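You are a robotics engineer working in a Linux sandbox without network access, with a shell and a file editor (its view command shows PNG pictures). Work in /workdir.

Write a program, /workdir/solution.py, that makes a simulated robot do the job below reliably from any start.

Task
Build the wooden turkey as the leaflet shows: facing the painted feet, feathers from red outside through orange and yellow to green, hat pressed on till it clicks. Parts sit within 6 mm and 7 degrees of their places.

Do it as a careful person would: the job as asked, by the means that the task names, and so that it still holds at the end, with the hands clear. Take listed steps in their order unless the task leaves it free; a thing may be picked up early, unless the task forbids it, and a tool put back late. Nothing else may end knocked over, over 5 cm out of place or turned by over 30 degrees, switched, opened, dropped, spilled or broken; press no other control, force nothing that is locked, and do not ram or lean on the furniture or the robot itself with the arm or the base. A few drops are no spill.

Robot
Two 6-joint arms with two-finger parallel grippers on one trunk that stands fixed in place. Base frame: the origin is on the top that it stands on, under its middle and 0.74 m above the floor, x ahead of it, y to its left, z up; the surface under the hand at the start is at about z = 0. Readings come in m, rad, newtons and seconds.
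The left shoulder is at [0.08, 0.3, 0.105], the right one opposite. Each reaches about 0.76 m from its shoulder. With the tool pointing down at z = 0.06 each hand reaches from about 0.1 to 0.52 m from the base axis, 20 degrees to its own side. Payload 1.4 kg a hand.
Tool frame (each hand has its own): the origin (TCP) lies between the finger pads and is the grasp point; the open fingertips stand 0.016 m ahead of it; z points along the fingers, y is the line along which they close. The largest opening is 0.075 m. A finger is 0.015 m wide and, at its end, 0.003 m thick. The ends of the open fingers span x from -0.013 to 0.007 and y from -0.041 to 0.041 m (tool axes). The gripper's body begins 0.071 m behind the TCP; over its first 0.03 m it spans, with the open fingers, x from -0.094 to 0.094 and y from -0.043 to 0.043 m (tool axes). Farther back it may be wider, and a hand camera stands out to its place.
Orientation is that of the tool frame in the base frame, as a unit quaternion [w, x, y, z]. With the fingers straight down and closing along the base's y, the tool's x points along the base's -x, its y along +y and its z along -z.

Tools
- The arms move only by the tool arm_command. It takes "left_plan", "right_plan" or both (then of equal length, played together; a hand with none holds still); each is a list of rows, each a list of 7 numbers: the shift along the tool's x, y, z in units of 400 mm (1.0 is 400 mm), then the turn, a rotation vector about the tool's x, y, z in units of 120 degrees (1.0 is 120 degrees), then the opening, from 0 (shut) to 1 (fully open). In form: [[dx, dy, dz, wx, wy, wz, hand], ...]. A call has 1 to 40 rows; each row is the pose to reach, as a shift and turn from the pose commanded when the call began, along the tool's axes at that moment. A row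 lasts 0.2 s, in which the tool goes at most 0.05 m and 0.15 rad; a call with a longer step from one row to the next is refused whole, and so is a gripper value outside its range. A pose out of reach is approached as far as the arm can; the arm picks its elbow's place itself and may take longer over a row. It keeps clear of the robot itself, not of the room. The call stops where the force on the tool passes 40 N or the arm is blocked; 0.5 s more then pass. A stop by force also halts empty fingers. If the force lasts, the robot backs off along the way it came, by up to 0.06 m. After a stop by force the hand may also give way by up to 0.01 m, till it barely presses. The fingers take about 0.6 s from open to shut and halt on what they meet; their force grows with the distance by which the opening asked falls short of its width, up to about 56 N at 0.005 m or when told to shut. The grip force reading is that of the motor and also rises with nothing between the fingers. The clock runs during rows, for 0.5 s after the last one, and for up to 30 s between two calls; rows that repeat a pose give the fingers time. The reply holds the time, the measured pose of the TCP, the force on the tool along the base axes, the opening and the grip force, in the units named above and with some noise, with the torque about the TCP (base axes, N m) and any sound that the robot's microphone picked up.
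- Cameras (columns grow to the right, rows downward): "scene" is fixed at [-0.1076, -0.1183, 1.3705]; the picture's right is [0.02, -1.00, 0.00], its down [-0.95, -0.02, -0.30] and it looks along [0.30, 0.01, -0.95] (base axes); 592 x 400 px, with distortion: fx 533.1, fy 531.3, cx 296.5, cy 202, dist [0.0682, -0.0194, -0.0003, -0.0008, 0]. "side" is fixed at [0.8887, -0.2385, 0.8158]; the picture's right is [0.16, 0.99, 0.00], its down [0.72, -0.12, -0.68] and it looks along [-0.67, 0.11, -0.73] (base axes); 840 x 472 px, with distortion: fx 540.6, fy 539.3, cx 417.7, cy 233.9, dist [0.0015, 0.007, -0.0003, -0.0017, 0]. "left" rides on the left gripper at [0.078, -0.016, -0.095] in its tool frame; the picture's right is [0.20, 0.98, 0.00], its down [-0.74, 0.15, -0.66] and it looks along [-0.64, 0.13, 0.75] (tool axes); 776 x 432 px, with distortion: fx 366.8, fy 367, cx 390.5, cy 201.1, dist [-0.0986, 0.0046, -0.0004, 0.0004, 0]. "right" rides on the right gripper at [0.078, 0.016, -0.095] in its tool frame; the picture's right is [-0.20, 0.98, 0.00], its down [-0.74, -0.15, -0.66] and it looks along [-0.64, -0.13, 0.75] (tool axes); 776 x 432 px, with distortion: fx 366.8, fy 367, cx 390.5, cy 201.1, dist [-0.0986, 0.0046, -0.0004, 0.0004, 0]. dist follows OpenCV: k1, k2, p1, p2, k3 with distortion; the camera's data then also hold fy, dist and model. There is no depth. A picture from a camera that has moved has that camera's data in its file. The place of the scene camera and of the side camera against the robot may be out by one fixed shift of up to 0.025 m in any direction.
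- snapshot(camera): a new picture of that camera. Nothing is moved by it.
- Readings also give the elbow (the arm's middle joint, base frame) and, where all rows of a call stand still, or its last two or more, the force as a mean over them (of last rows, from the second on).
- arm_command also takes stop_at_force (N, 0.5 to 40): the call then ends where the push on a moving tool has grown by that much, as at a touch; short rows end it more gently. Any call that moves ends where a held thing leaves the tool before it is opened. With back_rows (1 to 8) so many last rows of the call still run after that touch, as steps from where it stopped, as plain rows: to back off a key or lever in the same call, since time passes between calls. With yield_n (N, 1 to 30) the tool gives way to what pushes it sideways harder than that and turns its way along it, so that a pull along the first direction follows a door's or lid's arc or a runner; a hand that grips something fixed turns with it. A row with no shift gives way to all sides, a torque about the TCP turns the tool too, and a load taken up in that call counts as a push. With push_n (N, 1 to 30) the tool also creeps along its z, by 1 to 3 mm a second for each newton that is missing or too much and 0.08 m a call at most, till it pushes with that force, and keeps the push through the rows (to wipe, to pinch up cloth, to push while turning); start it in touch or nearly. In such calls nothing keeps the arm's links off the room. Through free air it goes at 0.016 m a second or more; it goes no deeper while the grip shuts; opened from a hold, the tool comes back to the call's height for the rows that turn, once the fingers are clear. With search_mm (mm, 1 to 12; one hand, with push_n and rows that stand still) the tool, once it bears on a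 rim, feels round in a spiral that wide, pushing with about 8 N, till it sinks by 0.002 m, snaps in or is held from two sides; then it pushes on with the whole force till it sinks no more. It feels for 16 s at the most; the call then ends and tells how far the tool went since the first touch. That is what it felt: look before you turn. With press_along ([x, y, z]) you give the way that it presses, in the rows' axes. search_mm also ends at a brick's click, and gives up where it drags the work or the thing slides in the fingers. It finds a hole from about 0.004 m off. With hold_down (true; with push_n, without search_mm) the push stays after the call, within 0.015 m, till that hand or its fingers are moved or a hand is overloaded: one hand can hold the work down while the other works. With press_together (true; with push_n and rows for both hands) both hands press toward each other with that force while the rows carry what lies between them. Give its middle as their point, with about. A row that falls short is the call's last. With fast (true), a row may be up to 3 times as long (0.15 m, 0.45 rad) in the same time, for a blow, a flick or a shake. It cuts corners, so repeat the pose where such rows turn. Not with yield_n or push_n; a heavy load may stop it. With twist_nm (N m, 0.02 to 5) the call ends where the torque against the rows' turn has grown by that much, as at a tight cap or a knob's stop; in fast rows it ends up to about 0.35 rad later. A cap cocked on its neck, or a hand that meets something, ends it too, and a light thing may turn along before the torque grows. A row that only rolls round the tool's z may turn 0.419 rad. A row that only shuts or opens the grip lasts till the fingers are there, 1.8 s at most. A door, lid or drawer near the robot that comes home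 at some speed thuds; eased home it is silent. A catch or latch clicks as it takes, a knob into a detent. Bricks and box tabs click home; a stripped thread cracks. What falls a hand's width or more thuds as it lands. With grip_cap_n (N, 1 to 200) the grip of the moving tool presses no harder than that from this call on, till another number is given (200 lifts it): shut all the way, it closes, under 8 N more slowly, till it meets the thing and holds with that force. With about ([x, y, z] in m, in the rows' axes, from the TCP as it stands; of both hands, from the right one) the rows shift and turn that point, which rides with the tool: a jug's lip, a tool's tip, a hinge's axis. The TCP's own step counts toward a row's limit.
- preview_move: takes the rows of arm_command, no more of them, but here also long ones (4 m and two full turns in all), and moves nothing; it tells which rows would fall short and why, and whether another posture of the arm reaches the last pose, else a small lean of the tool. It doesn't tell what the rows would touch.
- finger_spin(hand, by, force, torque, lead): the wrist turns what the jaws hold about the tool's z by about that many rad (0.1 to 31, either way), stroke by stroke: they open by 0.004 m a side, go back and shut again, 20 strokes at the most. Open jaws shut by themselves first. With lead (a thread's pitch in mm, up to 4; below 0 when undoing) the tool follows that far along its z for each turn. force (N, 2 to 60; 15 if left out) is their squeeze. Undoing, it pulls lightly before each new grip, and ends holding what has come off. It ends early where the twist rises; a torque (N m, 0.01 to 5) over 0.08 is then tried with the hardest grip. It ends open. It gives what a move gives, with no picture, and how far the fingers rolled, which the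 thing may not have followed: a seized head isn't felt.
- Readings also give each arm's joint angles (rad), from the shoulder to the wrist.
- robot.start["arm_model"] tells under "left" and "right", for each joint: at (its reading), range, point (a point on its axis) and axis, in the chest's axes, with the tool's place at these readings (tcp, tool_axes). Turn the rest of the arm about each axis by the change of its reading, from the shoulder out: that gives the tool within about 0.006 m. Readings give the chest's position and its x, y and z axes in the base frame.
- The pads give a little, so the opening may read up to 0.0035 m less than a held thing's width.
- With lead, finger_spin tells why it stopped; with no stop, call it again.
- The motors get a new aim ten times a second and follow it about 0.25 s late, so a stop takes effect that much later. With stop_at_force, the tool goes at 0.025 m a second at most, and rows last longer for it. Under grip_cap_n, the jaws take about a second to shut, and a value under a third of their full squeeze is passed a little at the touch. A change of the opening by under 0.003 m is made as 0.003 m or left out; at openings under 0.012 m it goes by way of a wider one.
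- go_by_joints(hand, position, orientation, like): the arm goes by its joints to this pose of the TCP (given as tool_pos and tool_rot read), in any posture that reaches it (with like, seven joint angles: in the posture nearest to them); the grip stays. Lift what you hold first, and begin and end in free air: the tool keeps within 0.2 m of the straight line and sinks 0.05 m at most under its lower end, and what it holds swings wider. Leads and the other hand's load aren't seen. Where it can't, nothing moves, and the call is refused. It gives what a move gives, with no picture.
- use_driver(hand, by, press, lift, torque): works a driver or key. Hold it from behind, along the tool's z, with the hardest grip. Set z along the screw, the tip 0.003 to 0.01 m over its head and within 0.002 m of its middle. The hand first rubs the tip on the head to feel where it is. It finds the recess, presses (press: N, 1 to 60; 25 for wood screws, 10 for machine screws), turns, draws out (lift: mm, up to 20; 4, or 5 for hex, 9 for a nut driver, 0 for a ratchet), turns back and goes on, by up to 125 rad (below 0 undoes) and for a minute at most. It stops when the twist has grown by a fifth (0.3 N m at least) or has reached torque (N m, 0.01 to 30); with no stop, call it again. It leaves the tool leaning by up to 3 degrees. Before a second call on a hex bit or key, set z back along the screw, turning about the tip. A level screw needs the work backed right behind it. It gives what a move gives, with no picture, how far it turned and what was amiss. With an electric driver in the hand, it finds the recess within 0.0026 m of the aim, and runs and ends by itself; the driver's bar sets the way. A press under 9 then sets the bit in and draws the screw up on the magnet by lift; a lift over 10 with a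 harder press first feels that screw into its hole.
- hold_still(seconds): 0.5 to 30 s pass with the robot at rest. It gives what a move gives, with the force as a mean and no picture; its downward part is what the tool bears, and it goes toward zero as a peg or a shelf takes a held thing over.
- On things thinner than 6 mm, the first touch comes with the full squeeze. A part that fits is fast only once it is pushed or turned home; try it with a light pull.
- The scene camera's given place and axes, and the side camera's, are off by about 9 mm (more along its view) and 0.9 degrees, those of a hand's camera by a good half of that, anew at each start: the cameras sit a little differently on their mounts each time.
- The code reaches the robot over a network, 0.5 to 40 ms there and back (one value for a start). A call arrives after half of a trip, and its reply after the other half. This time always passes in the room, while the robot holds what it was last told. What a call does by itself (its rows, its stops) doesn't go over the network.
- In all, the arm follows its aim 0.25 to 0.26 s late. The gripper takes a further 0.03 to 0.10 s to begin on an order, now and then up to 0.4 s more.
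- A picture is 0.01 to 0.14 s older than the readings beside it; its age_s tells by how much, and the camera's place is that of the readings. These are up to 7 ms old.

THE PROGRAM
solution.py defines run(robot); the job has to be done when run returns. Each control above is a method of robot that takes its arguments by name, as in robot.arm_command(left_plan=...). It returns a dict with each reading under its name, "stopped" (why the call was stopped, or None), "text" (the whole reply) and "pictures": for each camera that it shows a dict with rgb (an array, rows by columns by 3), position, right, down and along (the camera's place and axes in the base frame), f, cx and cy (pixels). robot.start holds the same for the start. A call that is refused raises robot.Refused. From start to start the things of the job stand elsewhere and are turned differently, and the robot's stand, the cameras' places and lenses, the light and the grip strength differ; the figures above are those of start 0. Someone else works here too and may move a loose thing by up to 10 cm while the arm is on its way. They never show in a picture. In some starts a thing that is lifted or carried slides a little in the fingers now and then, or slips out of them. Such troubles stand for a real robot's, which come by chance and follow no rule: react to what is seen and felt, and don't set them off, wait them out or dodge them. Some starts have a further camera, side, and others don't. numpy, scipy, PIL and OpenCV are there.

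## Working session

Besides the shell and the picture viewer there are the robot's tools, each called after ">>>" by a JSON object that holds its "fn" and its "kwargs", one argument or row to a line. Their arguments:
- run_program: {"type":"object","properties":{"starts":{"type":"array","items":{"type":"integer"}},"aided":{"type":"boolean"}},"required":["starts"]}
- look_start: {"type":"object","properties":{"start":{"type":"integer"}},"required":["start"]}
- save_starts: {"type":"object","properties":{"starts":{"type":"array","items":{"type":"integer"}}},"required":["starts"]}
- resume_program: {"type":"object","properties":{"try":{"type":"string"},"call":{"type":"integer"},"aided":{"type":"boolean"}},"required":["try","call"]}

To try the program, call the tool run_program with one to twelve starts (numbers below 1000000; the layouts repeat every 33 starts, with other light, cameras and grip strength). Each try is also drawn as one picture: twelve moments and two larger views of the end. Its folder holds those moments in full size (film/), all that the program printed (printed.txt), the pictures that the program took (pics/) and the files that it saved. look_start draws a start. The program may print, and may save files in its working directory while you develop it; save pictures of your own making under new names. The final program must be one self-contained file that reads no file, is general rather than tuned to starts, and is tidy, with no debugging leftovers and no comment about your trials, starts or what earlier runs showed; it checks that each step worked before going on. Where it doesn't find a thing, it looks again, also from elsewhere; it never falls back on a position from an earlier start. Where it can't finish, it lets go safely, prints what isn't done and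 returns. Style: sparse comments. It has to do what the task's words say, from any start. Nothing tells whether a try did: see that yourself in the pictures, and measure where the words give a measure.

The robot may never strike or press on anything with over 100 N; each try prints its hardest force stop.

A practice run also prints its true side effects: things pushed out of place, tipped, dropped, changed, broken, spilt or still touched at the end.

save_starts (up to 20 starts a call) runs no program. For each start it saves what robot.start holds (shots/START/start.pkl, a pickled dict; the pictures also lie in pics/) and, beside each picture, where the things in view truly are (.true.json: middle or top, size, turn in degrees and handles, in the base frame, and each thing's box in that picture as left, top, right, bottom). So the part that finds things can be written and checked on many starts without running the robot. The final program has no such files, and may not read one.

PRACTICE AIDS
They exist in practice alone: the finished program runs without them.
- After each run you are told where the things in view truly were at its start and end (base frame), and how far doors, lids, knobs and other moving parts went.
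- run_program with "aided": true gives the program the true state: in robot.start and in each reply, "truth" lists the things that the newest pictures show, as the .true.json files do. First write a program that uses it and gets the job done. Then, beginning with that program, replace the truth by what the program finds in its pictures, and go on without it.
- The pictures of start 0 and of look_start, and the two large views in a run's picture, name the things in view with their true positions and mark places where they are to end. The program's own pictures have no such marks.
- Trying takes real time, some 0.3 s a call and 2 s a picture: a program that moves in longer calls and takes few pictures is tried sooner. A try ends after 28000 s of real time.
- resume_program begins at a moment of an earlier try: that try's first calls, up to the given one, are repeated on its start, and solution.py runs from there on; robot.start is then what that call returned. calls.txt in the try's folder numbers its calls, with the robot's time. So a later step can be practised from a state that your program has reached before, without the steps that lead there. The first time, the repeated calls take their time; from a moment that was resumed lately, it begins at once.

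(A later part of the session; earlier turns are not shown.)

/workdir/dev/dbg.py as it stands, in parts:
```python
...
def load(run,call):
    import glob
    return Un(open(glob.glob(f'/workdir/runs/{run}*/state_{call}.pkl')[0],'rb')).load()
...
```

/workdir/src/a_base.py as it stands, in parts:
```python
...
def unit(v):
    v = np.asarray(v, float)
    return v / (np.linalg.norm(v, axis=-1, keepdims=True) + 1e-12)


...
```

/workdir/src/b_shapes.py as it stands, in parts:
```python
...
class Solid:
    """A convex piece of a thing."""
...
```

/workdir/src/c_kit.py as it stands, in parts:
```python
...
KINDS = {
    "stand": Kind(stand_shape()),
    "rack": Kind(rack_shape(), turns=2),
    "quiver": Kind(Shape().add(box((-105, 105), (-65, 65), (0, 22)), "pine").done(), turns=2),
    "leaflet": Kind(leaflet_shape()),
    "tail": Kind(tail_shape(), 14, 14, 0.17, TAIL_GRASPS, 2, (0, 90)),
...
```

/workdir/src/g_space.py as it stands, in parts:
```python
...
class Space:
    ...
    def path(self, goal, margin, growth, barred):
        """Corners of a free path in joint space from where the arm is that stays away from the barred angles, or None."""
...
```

```bash
cd /workdir; W=220 dev/L 034_start14 | grep -v "fingers [lr]" | grep -E "head|>|===|MISHAP" | awk '/step 4/{f=1} f||/survey/||/head/' | head -70
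```

```text
  look 19 right head-(27/25,154,s1,x1)(28/27,154,s1,x1)(21/18,150,s9,x1) [6 seen]
  look 231 right wing+(79/77,127,s1,x4) head?(11/11,28,s2,x0)(11/11,28,s2,x0) [3 seen]
=== step 4 head call 250 t=283.6 real 386
 > confirm call 250 ['head']
  look 255 right head-(38/38,122,s2,x3)(30/29,113,s1,x4)(43/43,142,s12,x1) [1 seen]
 > confirm call 255 []
 > confirm call 255 []
!!! MISHAP call 255 the head is not found
 > recover call 255 [('head', 2, False)]
 > overview call 255 
  FOUND head in scene at [ 104.6 -446.5   12.9] z [0.4 0.9 0. ] in None was None
 > confirm call 259 []
=== step 4 head call 259 t=294.7 real 399
 > confirm call 259 ['head']
  look 262 right head?(44/41,178,s2,x11)(45/41,178,s1,x10)(57/51,180,s12,x4) [1 seen]
 > confirm call 262 ['head']
  look 265 right head?(59/54,193,s2,x5)(58/53,194,s1,x10)(56/53,194,s10,x1) [1 seen]
 > confirm call 265 ['head']
  look 268 right stand?(22/22,27,s1,x2)(27/27,22,s1,x8)(57/33,21,s8,x3) head?(58/47,192,s2,x16)(58/46,191,s3,x8)(56/45,190,s11,x1) [1 seen]
 > pick call 268 head [ 108.2 -441.5   12.8] right at [  0.  -10.6  16.8] z[ 0. 10. -3.] w20 open36 cost3.6 
  look 271 right head-(25/24,170,s3,x2)(29/27,170,s2,x2)(36/32,173,s16,x2) [1 seen]
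!!! MISHAP call 271 the head is not as it was thought to be
 > recover call 271 [('head', 1, True)]
  look 275 right head-(29/27,170,s2,x2)(28/26,168,s2,x1)(38/33,173,s16,x2) [1 seen]
 > overview call 275 
  FOUND head in scene at [ 104.2 -443.5    9.3] z [0.4 0.9 0.2] in None was None
 > confirm call 279 []
=== step 4 head call 279 t=316.1 real 423
 > confirm call 279 ['head']
  look 282 right head?(48/47,147,s2,x10)(47/46,146,s3,x8)(48/47,148,s12,x2) [1 seen]
 > confirm call 282 ['head']
  look 285 right head?(26/25,138,s2,x6)(51/49,139,s1,x24)(56/54,138,s12,x2) [7 seen]
 > confirm call 285 ['head']
  look 288 right head+(54/54,147,s2,x2)(63/60,161,s1,x12)(66/62,162,s12,x1) [2 seen]
 > pick call 288 head [ 102.3 -443.1    9.7] right at [ 0.  10.6 16.8] z[  0. -10.  -3.] w20 open36 cost2.1 
  look 291 right head-(33/24,168,s2,x6)(32/16,173,s1,x4)(28/25,173,s16,x2) [1 seen]
!!! MISHAP call 291 the head is not as it was thought to be
 > recover call 291 [('head', 1, True)]
  look 295 right head-(26/21,172,s1,x10)(27/21,173,s1,x13)(35/31,180,s16,x2) [1 seen]
 > overview call 295 
  FOUND head in scene at [ 102.1 -443.7    9.3] z [0.4 0.9 0.2] in None was None
 > confirm call 299 []
=== step 4 head call 299 t=337.1 real 446
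 > confirm call 299 ['head']
  look 302 right head?(59/59,174,s2,x2)(58/58,174,s3,x2)(67/67,180,s14,x1) [1 seen]
 > confirm call 302 ['head']
  look 305 right head-(35/34,165,s2,x2)(39/37,165,s1,x1)(37/36,150,s12,x1) [2 seen]
 > confirm call 305 ['head']
  look 308 right stand-(33/33,73,s2,x1)(34/34,73,s1,x6)(30/30,74,s6,x0) head+(43/43,161,s2,x7)(41/41,155,s1,x7)(76/75,167,s12,x5) [3 seen]
 > pick call 308 head [  99.9 -441.9   10.3] right at [ 0.  10.6 20.1] z[ 0. -9. -5.] w20 open28 cost2.9 
  look 313 right head-(22/16,152,s2,x4)(21/16,147,s2,x1)(26/20,147,s16,x2) [1 seen]
!!! MISHAP call 313 the head is not as it was thought to be
 > recover call 313 [('stand', 1, True), ('head', 1, True)]
  look 317 right head-(22/20,145,s2,x3)(21/18,146,s3,x2)(29/22,152,s17,x4) [1 seen]
 > overview call 317 
  FOUND head in scene at [ 101.4 -445.9   12.9] z [0.4 0.9 0. ] in None was None
  look 321 side head+(61/59,68,s0,x4)(59/58,68,s0,x4)(91/91,67,s4,x3) [6 seen]
 > confirm call 321 ['stand']
=== step 4 head call 321 t=360.6 real 473
 > confirm call 321 ['head']
  look 324 right head?(39/38,174,s2,x20)(47/46,174,s3,x13)(46/45,173,s12,x1) [1 seen]
 > confirm call 324 ['head']
  look 327 right head-(41/40,146,s1,x11)(29/29,144,s1,x7)(42/42,153,s12,x2) [1 seen]
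 > confirm call 327 ['head']
  look 330 right head-(30/30,173,s2,x17)(31/24,167,s1,x14)(38/38,176,s10,x3) [1 seen]
!!! MISHAP call 330 the head is not found
 > recover call 330 [('head', 2, False)]
 > overview call 330 
  FOUND head in scene at [ 100.3 -443.2    9.3] z [0.4 0.9 0.2] in None was None
 > confirm call 334 []
```

```bash
cd /workdir; dev/M 034_start14 2 0.7 262 265 271 291 305 327
```

```text
(no output)
```

View /tmp/m.jpg

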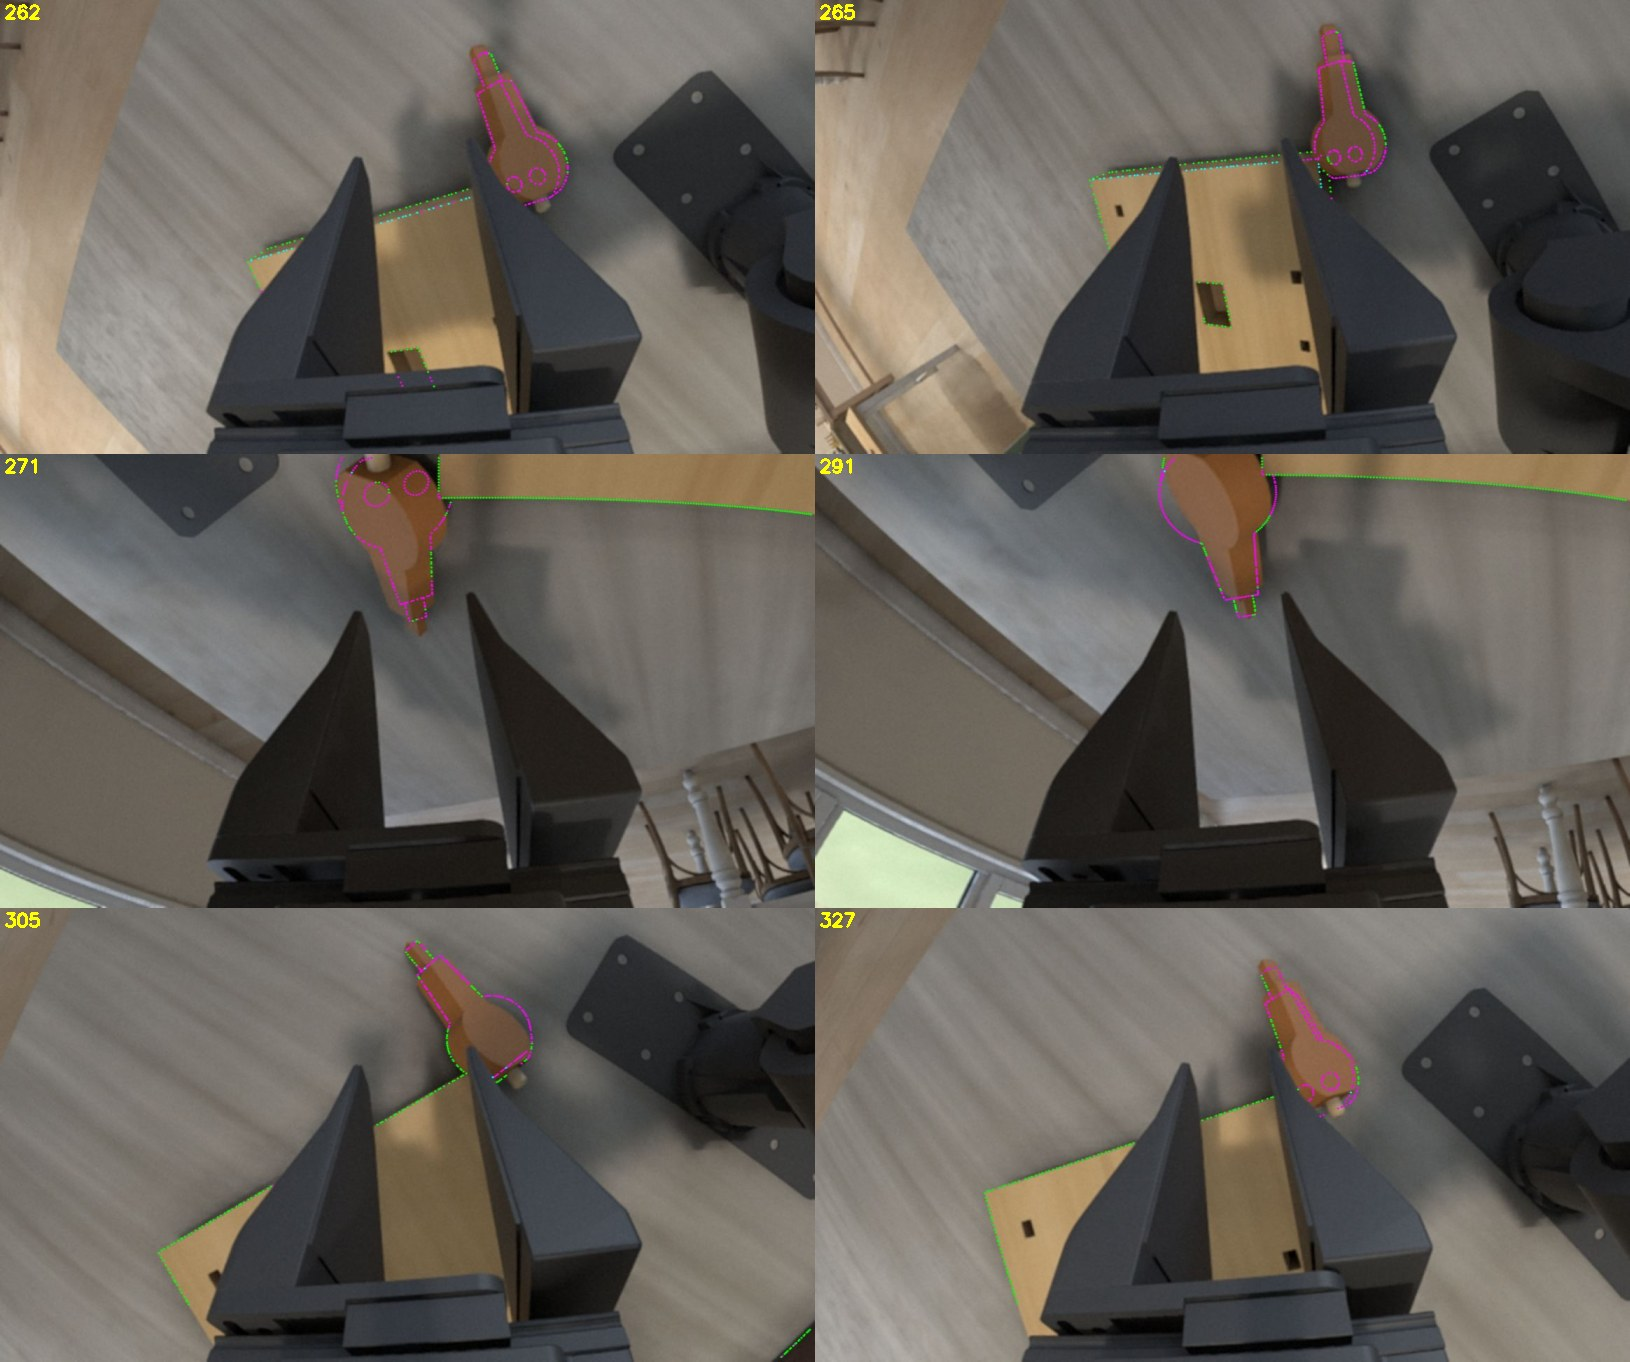

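```bash
cd /workdir; cat dev/j4.py; python3 dev/j4.py 034_start11 left 108 114 2>&1 | cut -c1-200; cat > /tmp/a.py <<'E'
import pickle,numpy as np
rec=pickle.load(open('/workdir/runs/034_start11/rec.pkl','rb'))['rec']
for n,name,kw,out in rec:
    if 109<=n<=113: print(n,name,len(kw.get('left_plan',[])),out['text'][:900] if n in(112,113) else out['text'][:100])
E
python3 /tmp/a.py
cat > /tmp/b.py <<'E'
import sys; sys.path.insert(0,'/workdir/src')
from c_kit import *
np.set_printoptions(precision=1,suppress=True)
for name in ('tail','body','wing','head','hat','red'):
    s=KINDS[name].shape
    vol=np.array([x.hull.volume for x in s.solids])
    cs=[]
    for x in s.solids:
        tri=x.hull.points[x.hull.simplices]; o=x.corners.mean(0)
        v=np.abs(np.einsum('ij,ij->i',tri[:,0]-o,np.cross(tri[:,1]-o,tri[:,2]-o)))
        cs.append((v[:,None]*(tri.sum(1)+o)/4).sum(0)/v.sum())
    com=vol@np.array(cs)/vol.sum()
    H=Solid(s.corners,'black')
    print(name,'com',com*1000)
    for n,o in zip(H.normals,H.offsets):
        on=H.corners[np.abs(H.corners@n+o)<2e-5]
        u=unit(np.cross(n,[0.3,0.5,0.8])); w=np.cross(n,u)
        P=np.column_stack([(on-com)@u,(on-com)@w]).astype(np.float32)*1000
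        d=cv2.pointPolygonTest(cv2.convexHull(P),(0,0),True)
        if d>0.3 and (name!='hat' or abs(n[1])<0.1):
            a=np.cross(n,-Z); r=unit(a)*math.acos(-n[2])
            print('   n',(n*100),'height',round(-(com@n+o)*1000,1),'margin',round(d,1),'rotvec',np.degrees(r))
E
python3 /tmp/b.py
```

```text
import sys,glob,os,pickle; sys.path.insert(0,'/workdir/src')
from a_base import *
np.set_printoptions(precision=1,suppress=True,linewidth=250)
def quat(out,hand): return pose(out[hand+'_tool_pos'],Rotation.from_quat(np.roll(out[hand+'_tool_rot'],-1)).as_matrix())
def series(run,hand):
    D=pickle.load(open(glob.glob(f'/workdir/runs/{run}*/rec.pkl')[0],'rb')); aim=None; S=[]
    for n,name,kw,out in D['rec']:
        if not isinstance(out,dict): continue
        if name=='go_by_joints' and kw['hand']==hand:
            aim=pose(kw['position'],Rotation.from_quat(np.roll(kw['orientation'],-1)).as_matrix()); C=inverse(hand,aim)[0][None]
        elif name=='arm_command' and hand+'_plan' in kw and aim is not None:
            P=np.array([aim@step(np.array(r[:6])*([0.4]*3+[rad(120)]*3)) for r in kw[hand+'_plan']]); aim=P[-1]; C=inverse(hand,P)[0]
        else: continue
        q=joints_of(hand,out[hand+'_joint angles']); fr=link_frames(hand,q)
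        w=0.0004/np.array([0.0001]*3+[0.001]*3); J=w[:,None]*adjoint(inv(fr[6]))@joint_twists(fr)
        q=q+np.linalg.solve(np.eye(6)+J.T@J,J.T@(w*unstep(inv(fr[6])@quat(out,hand))))
        S.append(dict(n=n,name=name,C=C,q=q,g=gravity_torques(link_frames(hand,q)),t=out['t'],w=out[hand+'_gripper_width']))
    return S
if __name__=='__main__':
    run,hand,a,b=sys.argv[1:5]; S=series(run,hand)
    for p,s in zip(S,S[1:]):
        if int(a)<=s['n']<=int(b): print(s['n'],len(s['C']),'dcmd',((s['C'][-1]-p['C'][-1])*1000).round(),'dq',((s['q']-p['q'])*1000).round(),'e',((s['C'][-1]-s['q'])*1000).round(),'g',s['g'])
112 10 dcmd [ -859.   392.  -803.   757. -1472.  -337.] dq [ -825.   828. -1808.  1263. -1335.  -316.] e [ -40. -428.  988. -535. -146.  -36.] g [ 0.   5.3  3.   1.4  0.2 -0. ]
109 preview_move 0 every row is in reach
110 arm_command 0 t: 148.7
left_tool_pos: [0.3873, 0.1214, 0.3585]
left_tool_rot: [0.66, 0.687, 0.256, 0.164]
left_wri
111 preview_move 10 every row is in reach
112 arm_command 10 t: 150.6
left_tool_pos: [0.3291, 0.0364, 0.5124]
left_tool_rot: [0.522, 0.644, 0.474, 0.295]
left_wrist_force: [-0.4, 1.4, -2.2]
left_torque: [-0.02, 0.0, -0.03]
left_gripper_width: 0.0356
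left_gripper_force: 57.6
left_joint angles: [1.15, 0.295, 0.0, 0.333, 1.314, 2.264, -1.206]
left_elbow: [0.1, 0.2122, 0.3579]
left hand out of reach, approached as far as the arm can: row 6 (row 6: the arm can't take that pose from this posture; short by 0.008 m and 0.035 rad)
right_tool_pos: [0.3128, -0.3034, 0.6802]
right_tool_rot: [0.881, 0.0, 0.473, -0.016]
right_wrist_force: [-0.9, -1.6, -2.0]
right_torque: [0.02, -0.03, 0.03]
right_gripper_width: 0.0556
right_gripper_force: 0.1
right_joint angles: [0.002, -0.354, 0.0, 1.002, 0.34, 1.585, -0.028]
right_elbow: [-0.0121, -0.2999, 0.3532]
left joints allow a turn about the tool's z of: [0.873, 0.0]
chest position: [0.0, -0.0001, 0.1051]
chest axes: [
113 preview_move 7 left hand would fall short: row 3, 4, 5, 6, 7 (row 3: the arm can't take that pose from this posture; short by 0.033 m and 0.0 rad; no clear posture reaches the last pose from here; it does with the tool turned by [-0.14, -0.227, 0.052] rad about the base axes)
tail com [ 0.  0. 41.]
   n [-34.6   0.   93.8] height 59.2 margin 0.5 rotvec [   0.  -159.7    0. ]
   n [-27.1  -0.   96.2] height 59.1 margin 0.9 rotvec [   0.  -164.2    0. ]
   n [-19.5   0.   98.1] height 59.0 margin 1.4 rotvec [   0.  -168.7    0. ]
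   n [-11.8  -0.   99.3] height 58.9 margin 1.8 rotvec [   0.  -173.2    0. ]
   n [-3.9 -0.  99.9] height 58.9 margin 2.3 rotvec [   0.  -177.7    0. ]
   n [   0. -100.   -0.] height 12.0 margin 41.0 rotvec [90.  0. -0.]
   n [  -0.   -0. -100.] height 55.0 margin 6.5 rotvec [0. 0. 0.]
   n [ -0. 100.  -0.] height 12.0 margin 41.0 rotvec [-90.   0.   0.]
   n [ 3.9 -0.  99.9] height 58.9 margin 2.3 rotvec [  0.  177.7  -0. ]
   n [11.8 -0.  99.3] height 58.9 margin 1.8 rotvec [  0.  173.2  -0. ]
   n [19.5  0.  98.1] height 59.0 margin 1.4 rotvec [  0.  168.7   0. ]
   n [27.1 -0.  96.2] height 59.1 margin 0.9 rotvec [  0.  164.2  -0. ]
   n [34.6 -0.  93.8] height 59.2 margin 0.5 rotvec [  0.  159.7  -0. ]
body com [ 0.  -0.  41.3]
   n [-100.     0.    -1.5] height 49.8 margin 1.5 rotvec [ -0.  -89.2   0. ]
   n [-99.7  -0.    7.1] height 49.9 margin 1.5 rotvec [  0.  -94.1   0. ]
   n [-99.5   0.  -10. ] height 49.8 margin 1.5 rotvec [ -0.  -84.2   0. ]
   n [-98.8  -0.   15.6] height 50.0 margin 1.5 rotvec [  0. -99.   0.]
   n [-98.3  -0.  -18.5] height 49.7 margin 1.5 rotvec [  0.  -79.3   0. ]
   n [-97.1   0.   24. ] height 50.0 margin 1.5 rotvec [   0.  -103.9    0. ]
   n [-96.3   0.  -26.9] height 49.7 margin 1.5 rotvec [ -0.  -74.4   0. ]
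   n [-94.7   0.   32.2] height 50.1 margin 1.5 rotvec [   0.  -108.8    0. ]
   n [-93.7   0.  -35. ] height 49.6 margin 1.5 rotvec [ -0.  -69.5   0. ]
   n [-91.6  -0.   40.2] height 50.1 margin 1.5 rotvec [   0.  -113.7    0. ]
   n [-90.3  -0.  -42.9] height 49.6 margin 1.5 rotvec [  0.  -64.6   0. ]
   n [-87.8  -0.   47.9] height 50.2 margin 1.6 rotvec [   0.  -118.6    0. ]
   n [-86.3   0.  -50.5] height 49.5 margin 1.6 rotvec [ -0.  -59.7   0. ]
   n [-83.4  -0.   55.2] height 50.2 margin 1.6 rotvec [   0.  -123.5    0. ]
   n [-81.7   0.  -57.7] height 49.5 margin 1.6 rotvec [ -0.  -54.8   0. ]
   n [-78.3   0.   62.2] height 50.3 margin 1.6 rotvec [   0.  -128.4    0. ]
   n [-77.6  -0.  -63. ] height 49.5 margin 1.7 rotvec [  0.  -50.9   0. ]
   n [-72.7  -0.   68.6] height 50.3 margin 1.7 rotvec [   0.  -133.3    0. ]
   n [-66.6   0.   74.6] height 50.3 margin 1.7 rotvec [   0.  -138.3    0. ]
   n [-59.9  -0.   80. ] height 50.4 margin 1.7 rotvec [   0.  -143.2    0. ]
   n [-52.9  -0.   84.9] height 50.4 margin 1.8 rotvec [   0.  -148.1    0. ]
   n [-45.4   0.   89.1] height 50.4 margin 1.8 rotvec [   0. -153.    0.]
   n [-37.6   0.   92.7] height 50.5 margin 1.9 rotvec [   0.  -157.9    0. ]
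   n [-29.5  -0.   95.5] height 50.5 margin 1.9 rotvec [   0.  -162.8    0. ]
   n [-21.3  -0.   97.7] height 50.5 margin 2.0 rotvec [   0.  -167.7    0. ]
   n [-12.8  -0.   99.2] height 50.5 margin 2.1 rotvec [   0.  -172.6    0. ]
   n [-4.3  0.  99.9] height 50.5 margin 2.1 rotvec [   0.  -177.5    0. ]
   n [   0. -100.   -0.] height 17.9 margin 41.3 rotvec [90.  0. -0.]
   n [  -0.    0. -100.] height 55.3 margin 10.5 rotvec [-0.  0.  0.]
   n [  0. 100.  -0.] height 17.9 margin 41.3 rotvec [-90.   0.   0.]
   n [ 4.3 -0.  99.9] height 50.5 margin 2.1 rotvec [  0.  177.5  -0. ]
   n [12.8 -0.  99.2] height 50.5 margin 2.1 rotvec [  0.  172.6  -0. ]
   n [21.3  0.  97.7] height 50.5 margin 2.0 rotvec [  0.  167.7   0. ]
   n [29.5  0.  95.5] height 50.5 margin 1.9 rotvec [  0.  162.8   0. ]
   n [37.6  0.  92.7] height 50.5 margin 1.9 rotvec [  0.  157.9   0. ]
   n [45.4 -0.  89.1] height 50.4 margin 1.8 rotvec [  0. 153.  -0.]
   n [52.9  0.  84.9] height 50.4 margin 1.8 rotvec [  0.  148.1   0. ]
   n [59.9 -0.  80. ] height 50.4 margin 1.7 rotvec [  0.  143.2  -0. ]
   n [66.6  0.  74.6] height 50.3 margin 1.7 rotvec [  0.  138.3   0. ]
   n [72.7  0.  68.6] height 50.3 margin 1.7 rotvec [  0.  133.3   0. ]
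   n [ 77.6  -0.  -63. ] height 49.5 margin 1.7 rotvec [ 0.  50.9 -0. ]
   n [78.3  0.  62.2] height 50.3 margin 1.6 rotvec [  0.  128.4   0. ]
   n [ 81.7   0.  -57.7] height 49.5 margin 1.6 rotvec [-0.  54.8  0. ]
   n [83.4 -0.  55.2] height 50.2 margin 1.6 rotvec [  0.  123.5  -0. ]
   n [ 86.3  -0.  -50.5] height 49.5 margin 1.6 rotvec [ 0.  59.7 -0. ]
   n [87.8  0.  47.9] height 50.2 margin 1.6 rotvec [  0.  118.6   0. ]
   n [ 90.3   0.  -42.9] height 49.6 margin 1.5 rotvec [-0.  64.6  0. ]
   n [91.6  0.  40.2] height 50.1 margin 1.5 rotvec [  0.  113.7   0. ]
   n [ 93.7  -0.  -35. ] height 49.6 margin 1.5 rotvec [ 0.  69.5 -0. ]
   n [94.7 -0.  32.2] height 50.1 margin 1.5 rotvec [  0.  108.8  -0. ]
   n [ 96.3   0.  -26.9] height 49.7 margin 1.5 rotvec [-0.  74.4  0. ]
   n [97.1 -0.  24. ] height 50.0 margin 1.5 rotvec [  0.  103.9  -0. ]
   n [ 98.3  -0.  -18.5] height 49.7 margin 1.5 rotvec [ 0.  79.3 -0. ]
   n [98.8  0.  15.6] height 50.0 margin 1.5 rotvec [ 0. 99.  0.]
   n [ 99.5   0.  -10. ] height 49.8 margin 1.5 rotvec [-0.  84.2  0. ]
   n [99.7  0.   7.1] height 49.9 margin 1.5 rotvec [ 0.  94.1  0. ]
   n [100.   -0.   -1.5] height 49.8 margin 1.5 rotvec [ 0.  89.2 -0. ]
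wing com [17.9  0.  12.7]
   n [-99.8   0.    6.3] height 30.4 margin 3.0 rotvec [  0.  -93.6   0. ]
   n [-95.8   0.  -28.6] height 30.6 margin 3.0 rotvec [ -0.  -73.4   0. ]
   n [ -3.   0. 100.] height 19.6 margin 2.8 rotvec [   0.  -178.3    0. ]
   n [  -0. -100.    0.] height 3.0 margin 19.4 rotvec [90. -0.  0.]
   n [  0. 100.  -0.] height 3.0 margin 19.4 rotvec [-90.   0.   0.]
   n [30.8 -0.  95.1] height 19.4 margin 3.0 rotvec [  0. 162.  -0.]
   n [ 46.8  -0.  -88.4] height 22.5 margin 2.3 rotvec [ 0.  27.9 -0. ]
head com [-0.  -0.1 39.6]
   n [-97.2  -0.  -23.4] height 18.0 margin 6.8 rotvec [  0.  -76.5   0. ]
   n [-44.2 -88.9 -11.7] height 15.0 margin 5.5 rotvec [ 74.6 -37.1   0. ]
   n [  0.  -97.8 -21. ] height 15.9 margin 1.8 rotvec [77.9  0.  -0. ]
   n [  -0.   -0. -100.] height 60.0 margin 1.4 rotvec [0. 0. 0.]
   n [  0.   0. 100.] height 39.9 margin 3.8 rotvec [0. 0. 0.]
   n [ -0. 100.  -0.] height 8.0 margin 17.8 rotvec [-90.   0.   0.]
   n [ 44.2 -88.9 -11.7] height 15.0 margin 5.5 rotvec [74.6 37.1 -0. ]
   n [ 97.2   0.  -23.4] height 18.0 margin 6.8 rotvec [-0.  76.5  0. ]
hat com [-0.   0.  12.2]
   n [-93.3  -9.2  34.9] height 17.3 margin 1.6 rotvec [  10.8 -109.9    0. ]
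   n [-93.3   9.2  34.9] height 17.3 margin 1.6 rotvec [ -10.8 -109.9    0. ]
   n [   0.    0. -100.] height 12.2 margin 21.9 rotvec [-0.  0.  0.]
   n [ -0.   0. 100.] height 17.5 margin 11.9 rotvec [ 0. -0.  0.]
   n [93.3 -9.2 34.9] height 17.3 margin 1.6 rotvec [ 10.8 109.9  -0. ]
   n [93.3  9.2 34.9] height 17.3 margin 1.6 rotvec [-10.8 109.9   0. ]
red com [-0.  -0.  66.2]
   n [-99.3  -0.  -12.1] height 14.3 margin 2.9 rotvec [  0. -83.   0.]
   n [  -0. -100.    0.] height 3.0 margin 14.3 rotvec [90. -0.  0.]
   n [  -0.   -0. -100.] height 82.2 margin 1.4 rotvec [0. 0. 0.]
   n [ -0. 100.  -0.] height 3.0 margin 14.3 rotvec [-90.   0.   0.]
   n [ 99.3  -0.  -12.1] height 14.3 margin 3.0 rotvec [ 0. 83. -0.]
```

```bash
cd /workdir; f(){ W=${4:-190} dev/L $1 | grep -v "fingers [lr]" | grep -B$3 -A${5:-6} -m1 "$2"; echo ------; }; f 034_start15 "MISHAP call 714" 12; f 034_start16 "MISHAP call 828" 10; f 034_start17 "MISHAP call 299" 8 330 16
```

```text
    shortfall call 702 -1.6 F [-0.7, 0.1, -1.7]
    shortfall call 702 -1.6 F [-0.7, 0.1, -1.7]
  look 703 right yellow+(89/89,104,s1,x18)(89/89,104,s1,x18)(91/89,107,s4,x5) [2 seen]
 > seat call 703 yellow right at [  2.7   0.3 113.4] z[ 9. -0. -5.] w6 open36 cost1.9
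  look 706 right orange+(39/36,120,s4,x4)(95/71,127,s1,x5)(94/72,125,s31,x1) yellow+(95/93,134,s1,x8) [3 seen]
    tip call 706 [ 9.8  4.4 11.7] rot [-0.4 -0.9 -2.4] sd [1.9 0.5 0.4] F [-2.0, -0.8, -0.6]
 > helper_view call 706 
    tip call 710 [-1.7  0.4  3.8] rot [0.1 0.2 0.1] sd [2.  1.  0.9] F [3.6, 1.4, 1.9]
    tip call 712 [-0.2 -0.9  3.7] rot [-0.2  0.3 -0.1] sd [2.  1.1 0.9] F [2.9, 1.4, 2.8]
  look 713 right yellow+(91/91,135,s1,x7) [3 seen]
  look 714 left yellow+(27/27,120,s1,x14)(28/27,120,s1,x17)(96/96,119,s15,x4) [11 seen]
    tip call 714 [ 5.5 -2.4  1.4] rot [-0.4  2.6  0.1] sd [0.4 1.4 0.3] F [2.9, 1.4, 2.8]
!!! MISHAP call 714 a pose is out of the right arm's reach
 > recover call 714 [('green', 2, False)]
!!! MISHAP in recover call 714 a pose is out of the right arm's reach
 > recover call 714 [('green', 2, False)]
  look 715 right yellow+(94/94,136,s2,x3) [3 seen]
 > overview call 715 
  look 720 scene yellow+(96/96,25,s0,x1) [14 seen]
------
    tip call 810 [-1.   1.1  3.5] rot [ 1.2 -0.6 -2.1] sd [0.4 0.4 0.4] F [2.7, 0.2, 0.3]
    tip call 812 [-0.1 -2.8  1.5] rot [-1.2 -0.8 -0.8] sd [0.9 0.8 1. ] F [4.1, -1.2, 1.4]
    tip call 816 [-0.7 -1.5  1.1] rot [-0.9 -0.2 -0.2] sd [0.9 0.8 1. ] F [3.1, -0.1, 2.8]
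    tip call 820 [ 1.4 -1.8  0.8] rot [-1.2 -1.  -0.2] sd [0.9 0.9 1. ] F [3.7, -0.8, 3.2]
    tip call 824 [-0.6 -0.1  7.8] rot [-0.2 -0.3  0.2] sd [3.  2.9 1.4] F [2.1, 0.0, 0.3]
  look 825 left red+(57/35,14,s1,x0)(54/41,15,s1,x0)(100/100,37,s8,x1) yellow+(98/97,178,s1,x0) [13 seen]
    tip call 825 [-0.4 -3.7  9.5] rot [-0.2 -0.6  1. ] sd [0.2 0.2 0.4] F [2.1, 0.0, 0.3]
    tip call 827 [-2.5 -0.6 10.5] rot [ 0.1 -0.9  0.2] sd [0.7 0.6 0.7] F [1.1, -0.7, 1.8]
  look 828 left stand+(48/48,48,s0,x1)(52/52,48,s0,x0)(67/67,53,s9,x1) yellow+(97/96,178,s1,x0) [13 seen]
    tip call 828 [-3.2  3.6 10.9] rot [ 0.8 -1.  -2. ] sd [0.4 0.4 0.4] F [1.1, -0.7, 1.8]
!!! MISHAP call 828 a pose is out of the left arm's reach
 > recover call 828 []
!!! MISHAP in recover call 828 a pose is out of the left arm's reach
 > recover call 828 []
  look 829 left stand?(77/77,46,s0,x1)(56/54,44,s1,x1)(65/65,50,s9,x1) tail+(25/22,65,s0,x2)(96/96,69,s1,x1)(94/94,69,s11,x0) body+(11/7,24,s0,x0)(100/96,24,s0,x0)(100/96,24,s7,x0) wing+(56/
=== step 11 yellow call 829 t=930.5 real 1244
 > seat call 829 yellow left at [ 0.1 -6.1 94.5] z[ 0. 10. -3.] w33 open37 cost4.0
------
    tip call 281 [ -0.8  -0.3 -18.5] rot [-0.3  0.4  0.2] sd [0.3 0.2 0.2] F [0.4, -0.1, -1.3]
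 > let_go call 281 
  look 288 right  [1 seen]
=== step 5 hat call 288 t=346.3 real 492
 > pick call 288 hat [148.6 230.9  14.8] right at [ 0.  0. 25.] z[ 7.  0. -7.] w28 open57 cost3.0 
  look 295 right  [1 seen]
  look 298 right  [2 seen]
  PREVIEW right hand would fall short: row 3, 4, 5, 6 (row 3: the arm would meet the robot's body; short by 0.006 m and 0.017 rad; no clear posture reaches the last pose from here)
!!! MISHAP call 299 the right arm cannot follow the way planned
 > recover call 299 []
=== step 5 hat call 301 t=364.4 real 506
 > pick call 301 hat [148.9 230.8  14.8] right at [ 0.  0. 25.] z[ 7.  0. -7.] w28 open57 cost3.8 
  look 306 right  [6 seen]
  PREVIEW right hand would fall short: row 5, 6 (row 5: the arm would meet the robot's body; short by 0.01 m and 0.0 rad; no clear posture reaches the last pose from here; it does with the tool turned by [0.244, 0.052, 0.087] rad about the base axes)
!!! MISHAP call 307 the right arm cannot follow the way planned
 > recover call 307 []
=== step 5 hat call 309 t=378.0 real 519
 > pick call 309 hat [148.3 230.4  14.8] right at [ 0.  0. 25.] z[ 7.  0. -7.] w28 open57 cost3.8 
  look 312 right  [1 seen]
  PREVIEW right hand would fall short: row 5, 6 (row 5: the arm would meet the robot's body; short by 0.004 m and 0.0 rad; no clear posture reaches the last pose from here; it does with the tool turned by [-0.157, 0.087, 0.192] rad about the base axes)
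!!! MISHAP call 313 the right arm cannot follow the way planned
 > recover call 313 []
=== step 5 hat call 315 t=385.6 real 528
 > pick call 315 hat [148.5 230.1  14.8] left at [ 0.  0. 25.] z[ -3.   0. -10.] w28 open44 cost0.6 
  look 322 left orange?(97/97,11,s0,x1)(97/97,11,s0,x1)(88/88,11,s2,x1) [5 seen]
------
```

```bash
cd /workdir; f(){ W=${4:-230} dev/L $1 | grep -v "fingers [lr]" | grep -B$3 -A${5:-6} -m1 "$2"; echo ------; }; f 034_start10 "MISHAP call 161" 8 230 16; f 034_start9 "MISHAP call 110" 6; f 034_start15 "MISHAP call 314" 8; f 034_start17 "MISHAP call 82" 8;  f 034_start12 "MISHAP call 239" 3
```

```text
  look 145 left wing+(74/67,133,s2,x1)(75/68,132,s2,x1)(74/71,132,s11,x0) [7 seen]
 > hand_over call 145 wing to right at [ 4.  0. 21.] z[10.  0. -3.] w6 open26 cost0.0 site [400.2  95.9 396.4]
  look 152 left wing-(45/38,132,s1,x2)(45/38,132,s1,x2)(16/16,121,s11,x8) [0 seen]
  look 153 right wing+(58/53,102,s1,x1)(75/70,103,s1,x11)(78/72,101,s4,x2) [2 seen]
  look 156 left wing-(46/34,133,s1,x1)(44/34,133,s1,x1)(52/39,135,s11,x3) [0 seen]
  look 157 right wing+(64/56,121,s1,x2)(64/56,121,s1,x2)(25/25,102,s7,x35) [1 seen]
  look 160 left wing-(43/39,133,s1,x1)(43/39,133,s1,x1)(49/43,132,s11,x4) [0 seen]
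  look 161 right wing?(53/47,127,s1,x4)(53/47,127,s1,x5)(23/23,113,s8,x19) [0 seen]
!!! MISHAP call 161 the wing is not as it was thought to be
 > recover call 161 [('wing', 1, True)]
  look 164 left wing-(32/28,133,s1,x1)(32/27,133,s1,x1)(42/35,131,s11,x3) [0 seen]
 > find_in_hand call 164 
  look 165 left wing-(30/18,115,s23,x11)(25/17,111,s23,x10)(24/17,113,s25,x7) [0 seen]
  look 170 right  [0 seen]
  look 171 left wing-(41/39,119,s42,x6)(39/36,108,s42,x6)(37/36,121,s44,x3) [1 seen]
  look 174 right wing+(91/90,164,s28,x0) [5 seen]
=== step 2 wing call 174 t=203.9 real 292
 > hand_over call 174 wing to right at [ 4.  0. 21.] z[10.  0. -3.] w6 open26 cost0.0 site [ 430.8 -101.   339.5]
  look 181 left wing-(19/19,130,s5,x15)(16/14,133,s5,x11)(22/20,125,s11,x11) [0 seen]
  look 182 right wing-(34/32,116,s3,x1)(34/31,116,s3,x1)(51/51,74,s6,x9) [0 seen]
!!! MISHAP call 182 the wing is not as it was thought to be
 > recover call 182 [('wing', 2, True)]
  look 185 left wing-(16/14,131,s5,x12)(19/17,134,s5,x4)(22/20,132,s11,x9) [0 seen]
 > find_in_hand call 185 
  look 186 left wing-(31/25,130,s21,x8)(27/23,123,s21,x7)(26/23,137,s24,x11) [0 seen]
------
 > let_go call 95 
  look 100 right  [9 seen]
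=== step 2 wing call 100 t=121.6 real 161
 > pick call 100 wing [ 147.7 -497.7   31.3] right at [ 4.  0. 21.] z[ 5.  0. -9.] w6 open36 cost0.5 
  look 107 right wing?(58/52,113,s1,x4)(56/51,113,s1,x4)(66/60,127,s4,x1) [2 seen]
  look 110 right wing-(39/35,110,s1,x2)(39/35,110,s1,x2)(29/26,163,s4,x9) wing-(41/39,36,s1,x1)(41/39,36,s1,x1)(55/43,36,s9,x0) [2 seen]
!!! MISHAP call 110 the wing is not as it was thought to be
 > recover call 110 [('wing', 1, True), ('wing', 1, True)]
  look 113 left orange?(100/100,11,s5,x1)(100/100,11,s5,x0)(100/100,11,s10,x0) [0 seen]
  look 114 right wing?(55/44,114,s1,x2)(55/44,114,s1,x2)(56/48,127,s4,x1) [2 seen]
 > overview call 114 
  look 117 scene  [16 seen]
  look 118 side  [13 seen]
------
 > seat call 303 head left at [ 0.   0.2 52.8] z[-0.  7. -7.] w42 open72 cost0.4
  look 308 left body?(30/15,20,s1,x0)(40/15,20,s1,x0)(26/26,27,s12,x0) wing?(35/35,52,s1,x7)(35/35,52,s1,x7)(92/92,44,s15,x1) head+(93/92,182,s0,x1) [4 seen]
    tip call 308 [ 0.4 -2.2 11.2] rot [-0.7 -0.1  0.2] sd [0.3 0.6 0.3] F [-3.1, 2.7, -2.3]
    tip call 310 [-0.1 -1.   0.9] rot [-0.2 -0.2 -0.3] sd [0.8 0.9 0.8] F [2.2, -2.8, 1.9]
  look 311 left body?(55/32,60,s1,x0)(53/36,64,s3,x1)(56/38,61,s11,x0) wing+(29/29,106,s2,x18)(28/27,105,s2,x19)(88/88,89,s16,x2) head+(99/97,187,s0,x0) green?(29/21,14,s0,x0)(29/21,14,s0,x0)(47/35,17,s1,x1) [4 seen]
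    tip call 311 [-0.5 -3.6  1.7] rot [-0.7 -0.  -2.8] sd [1.7 2.6 1.1] F [2.2, -2.8, 1.9]
    tip call 313 [-0.1  0.2  2.6] rot [-0.1  0.2  0.2] sd [1.9 2.7 1.2] F [2.7, -2.0, 2.2]
  look 314 left body-(33/29,58,s2,x5)(33/29,58,s2,x5)(49/48,61,s11,x2) head+(96/94,187,s0,x0) green?(52/39,31,s0,x0)(52/39,31,s0,x0)(54/50,28,s1,x3) [4 seen]
!!! MISHAP call 314 the head or its place has shifted
 > recover call 314 [('body', 1, True)]
  look 317 left head+(98/97,187,s0,x0) green?(41/26,27,s1,x1)(41/26,27,s1,x1)(42/23,31,s1,x1) [4 seen]
  look 318 left rack+(50/50,179,s0,x10)(100/100,176,s3,x1)(100/100,179,s4,x0) wing+(5/5,22,s0,x0)(94/94,30,s1,x0)(94/94,30,s15,x0) head+(97/96,187,s0,x0) green?(37/26,27,s1,x1)(55/45,22,s1,x1)(59/50,22,s1,x1) [4 seen]
  look 319 right head+(90/86,50,s2,x3) green-(3/0,64,s2,x0)(3/0,65,s1,x0)(8/5,66,s1,x1) [3 seen]
 > overview call 319 
  look 322 scene head+(100/93,15,s0,x2) [15 seen]
------
=== step 1 body call 63 t=77.8 real 119
 > pick call 63 body [ 146.8 -469.    52.9] right at [-6.7  0.  67.1] z[  3.   0. -10.] w36 open66 cost0.2 
  look 68 right  [2 seen]
  look 71 right  [2 seen]
  look 74 right  [2 seen]
  look 79 right body+(84/73,169,s1,x4) [2 seen]
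 > seat call 79 body right at [-6.6 -0.  66.2] z[  3.   0. -10.] w36 open52 cost0.6
  look 82 right body-(22/21,169,s1,x3)(23/21,169,s1,x3)(44/40,200,s7,x4) [6 seen]
!!! MISHAP call 82 the body or its place has shifted
 > recover call 82 [('body', 1, True)]
  look 85 right body-(21/20,169,s1,x3)(21/20,169,s1,x3)(60/48,200,s7,x4) [6 seen]
 > find_in_hand call 85 
  look 86 right body-(65/40,158,s14,x2)(39/38,145,s14,x2)(53/53,132,s16,x3) [6 seen]
  look 91 left  [4 seen]
  look 92 right body+(83/55,157,s26,x0)(78/62,135,s26,x1)(77/60,138,s27,x1) [2 seen]
------
  look 239 right head-(43/43,181,s1,x2)(44/44,181,s1,x2)(57/57,192,s11,x2) [1 seen]
 > confirm call 239 []
 > confirm call 239 []
!!! MISHAP call 239 the head is not found
 > recover call 239 [('head', 12, False)]
 > overview call 239 
  look 242 scene  [15 seen]
  look 243 side  [15 seen]
  FOUND head in side at [ 279.  -320.4   12.4] z [-0.8  0.6  0.2] in None was None
 > confirm call 243 []
------
```

```bash
cd /workdir; dev/M 034_start10 2 0.7 145 152 153 161 174 182 && cp /tmp/m.jpg /tmp/m1.jpg;  dev/M 034_start17 2 0.7 79 82 91 92 && cp /tmp/m.jpg /tmp/m2.jpg; dev/M 034_start9 2 0.7 107 110 && cp /tmp/m.jpg /tmp/m3.jpg
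```

```text
(no output)
```

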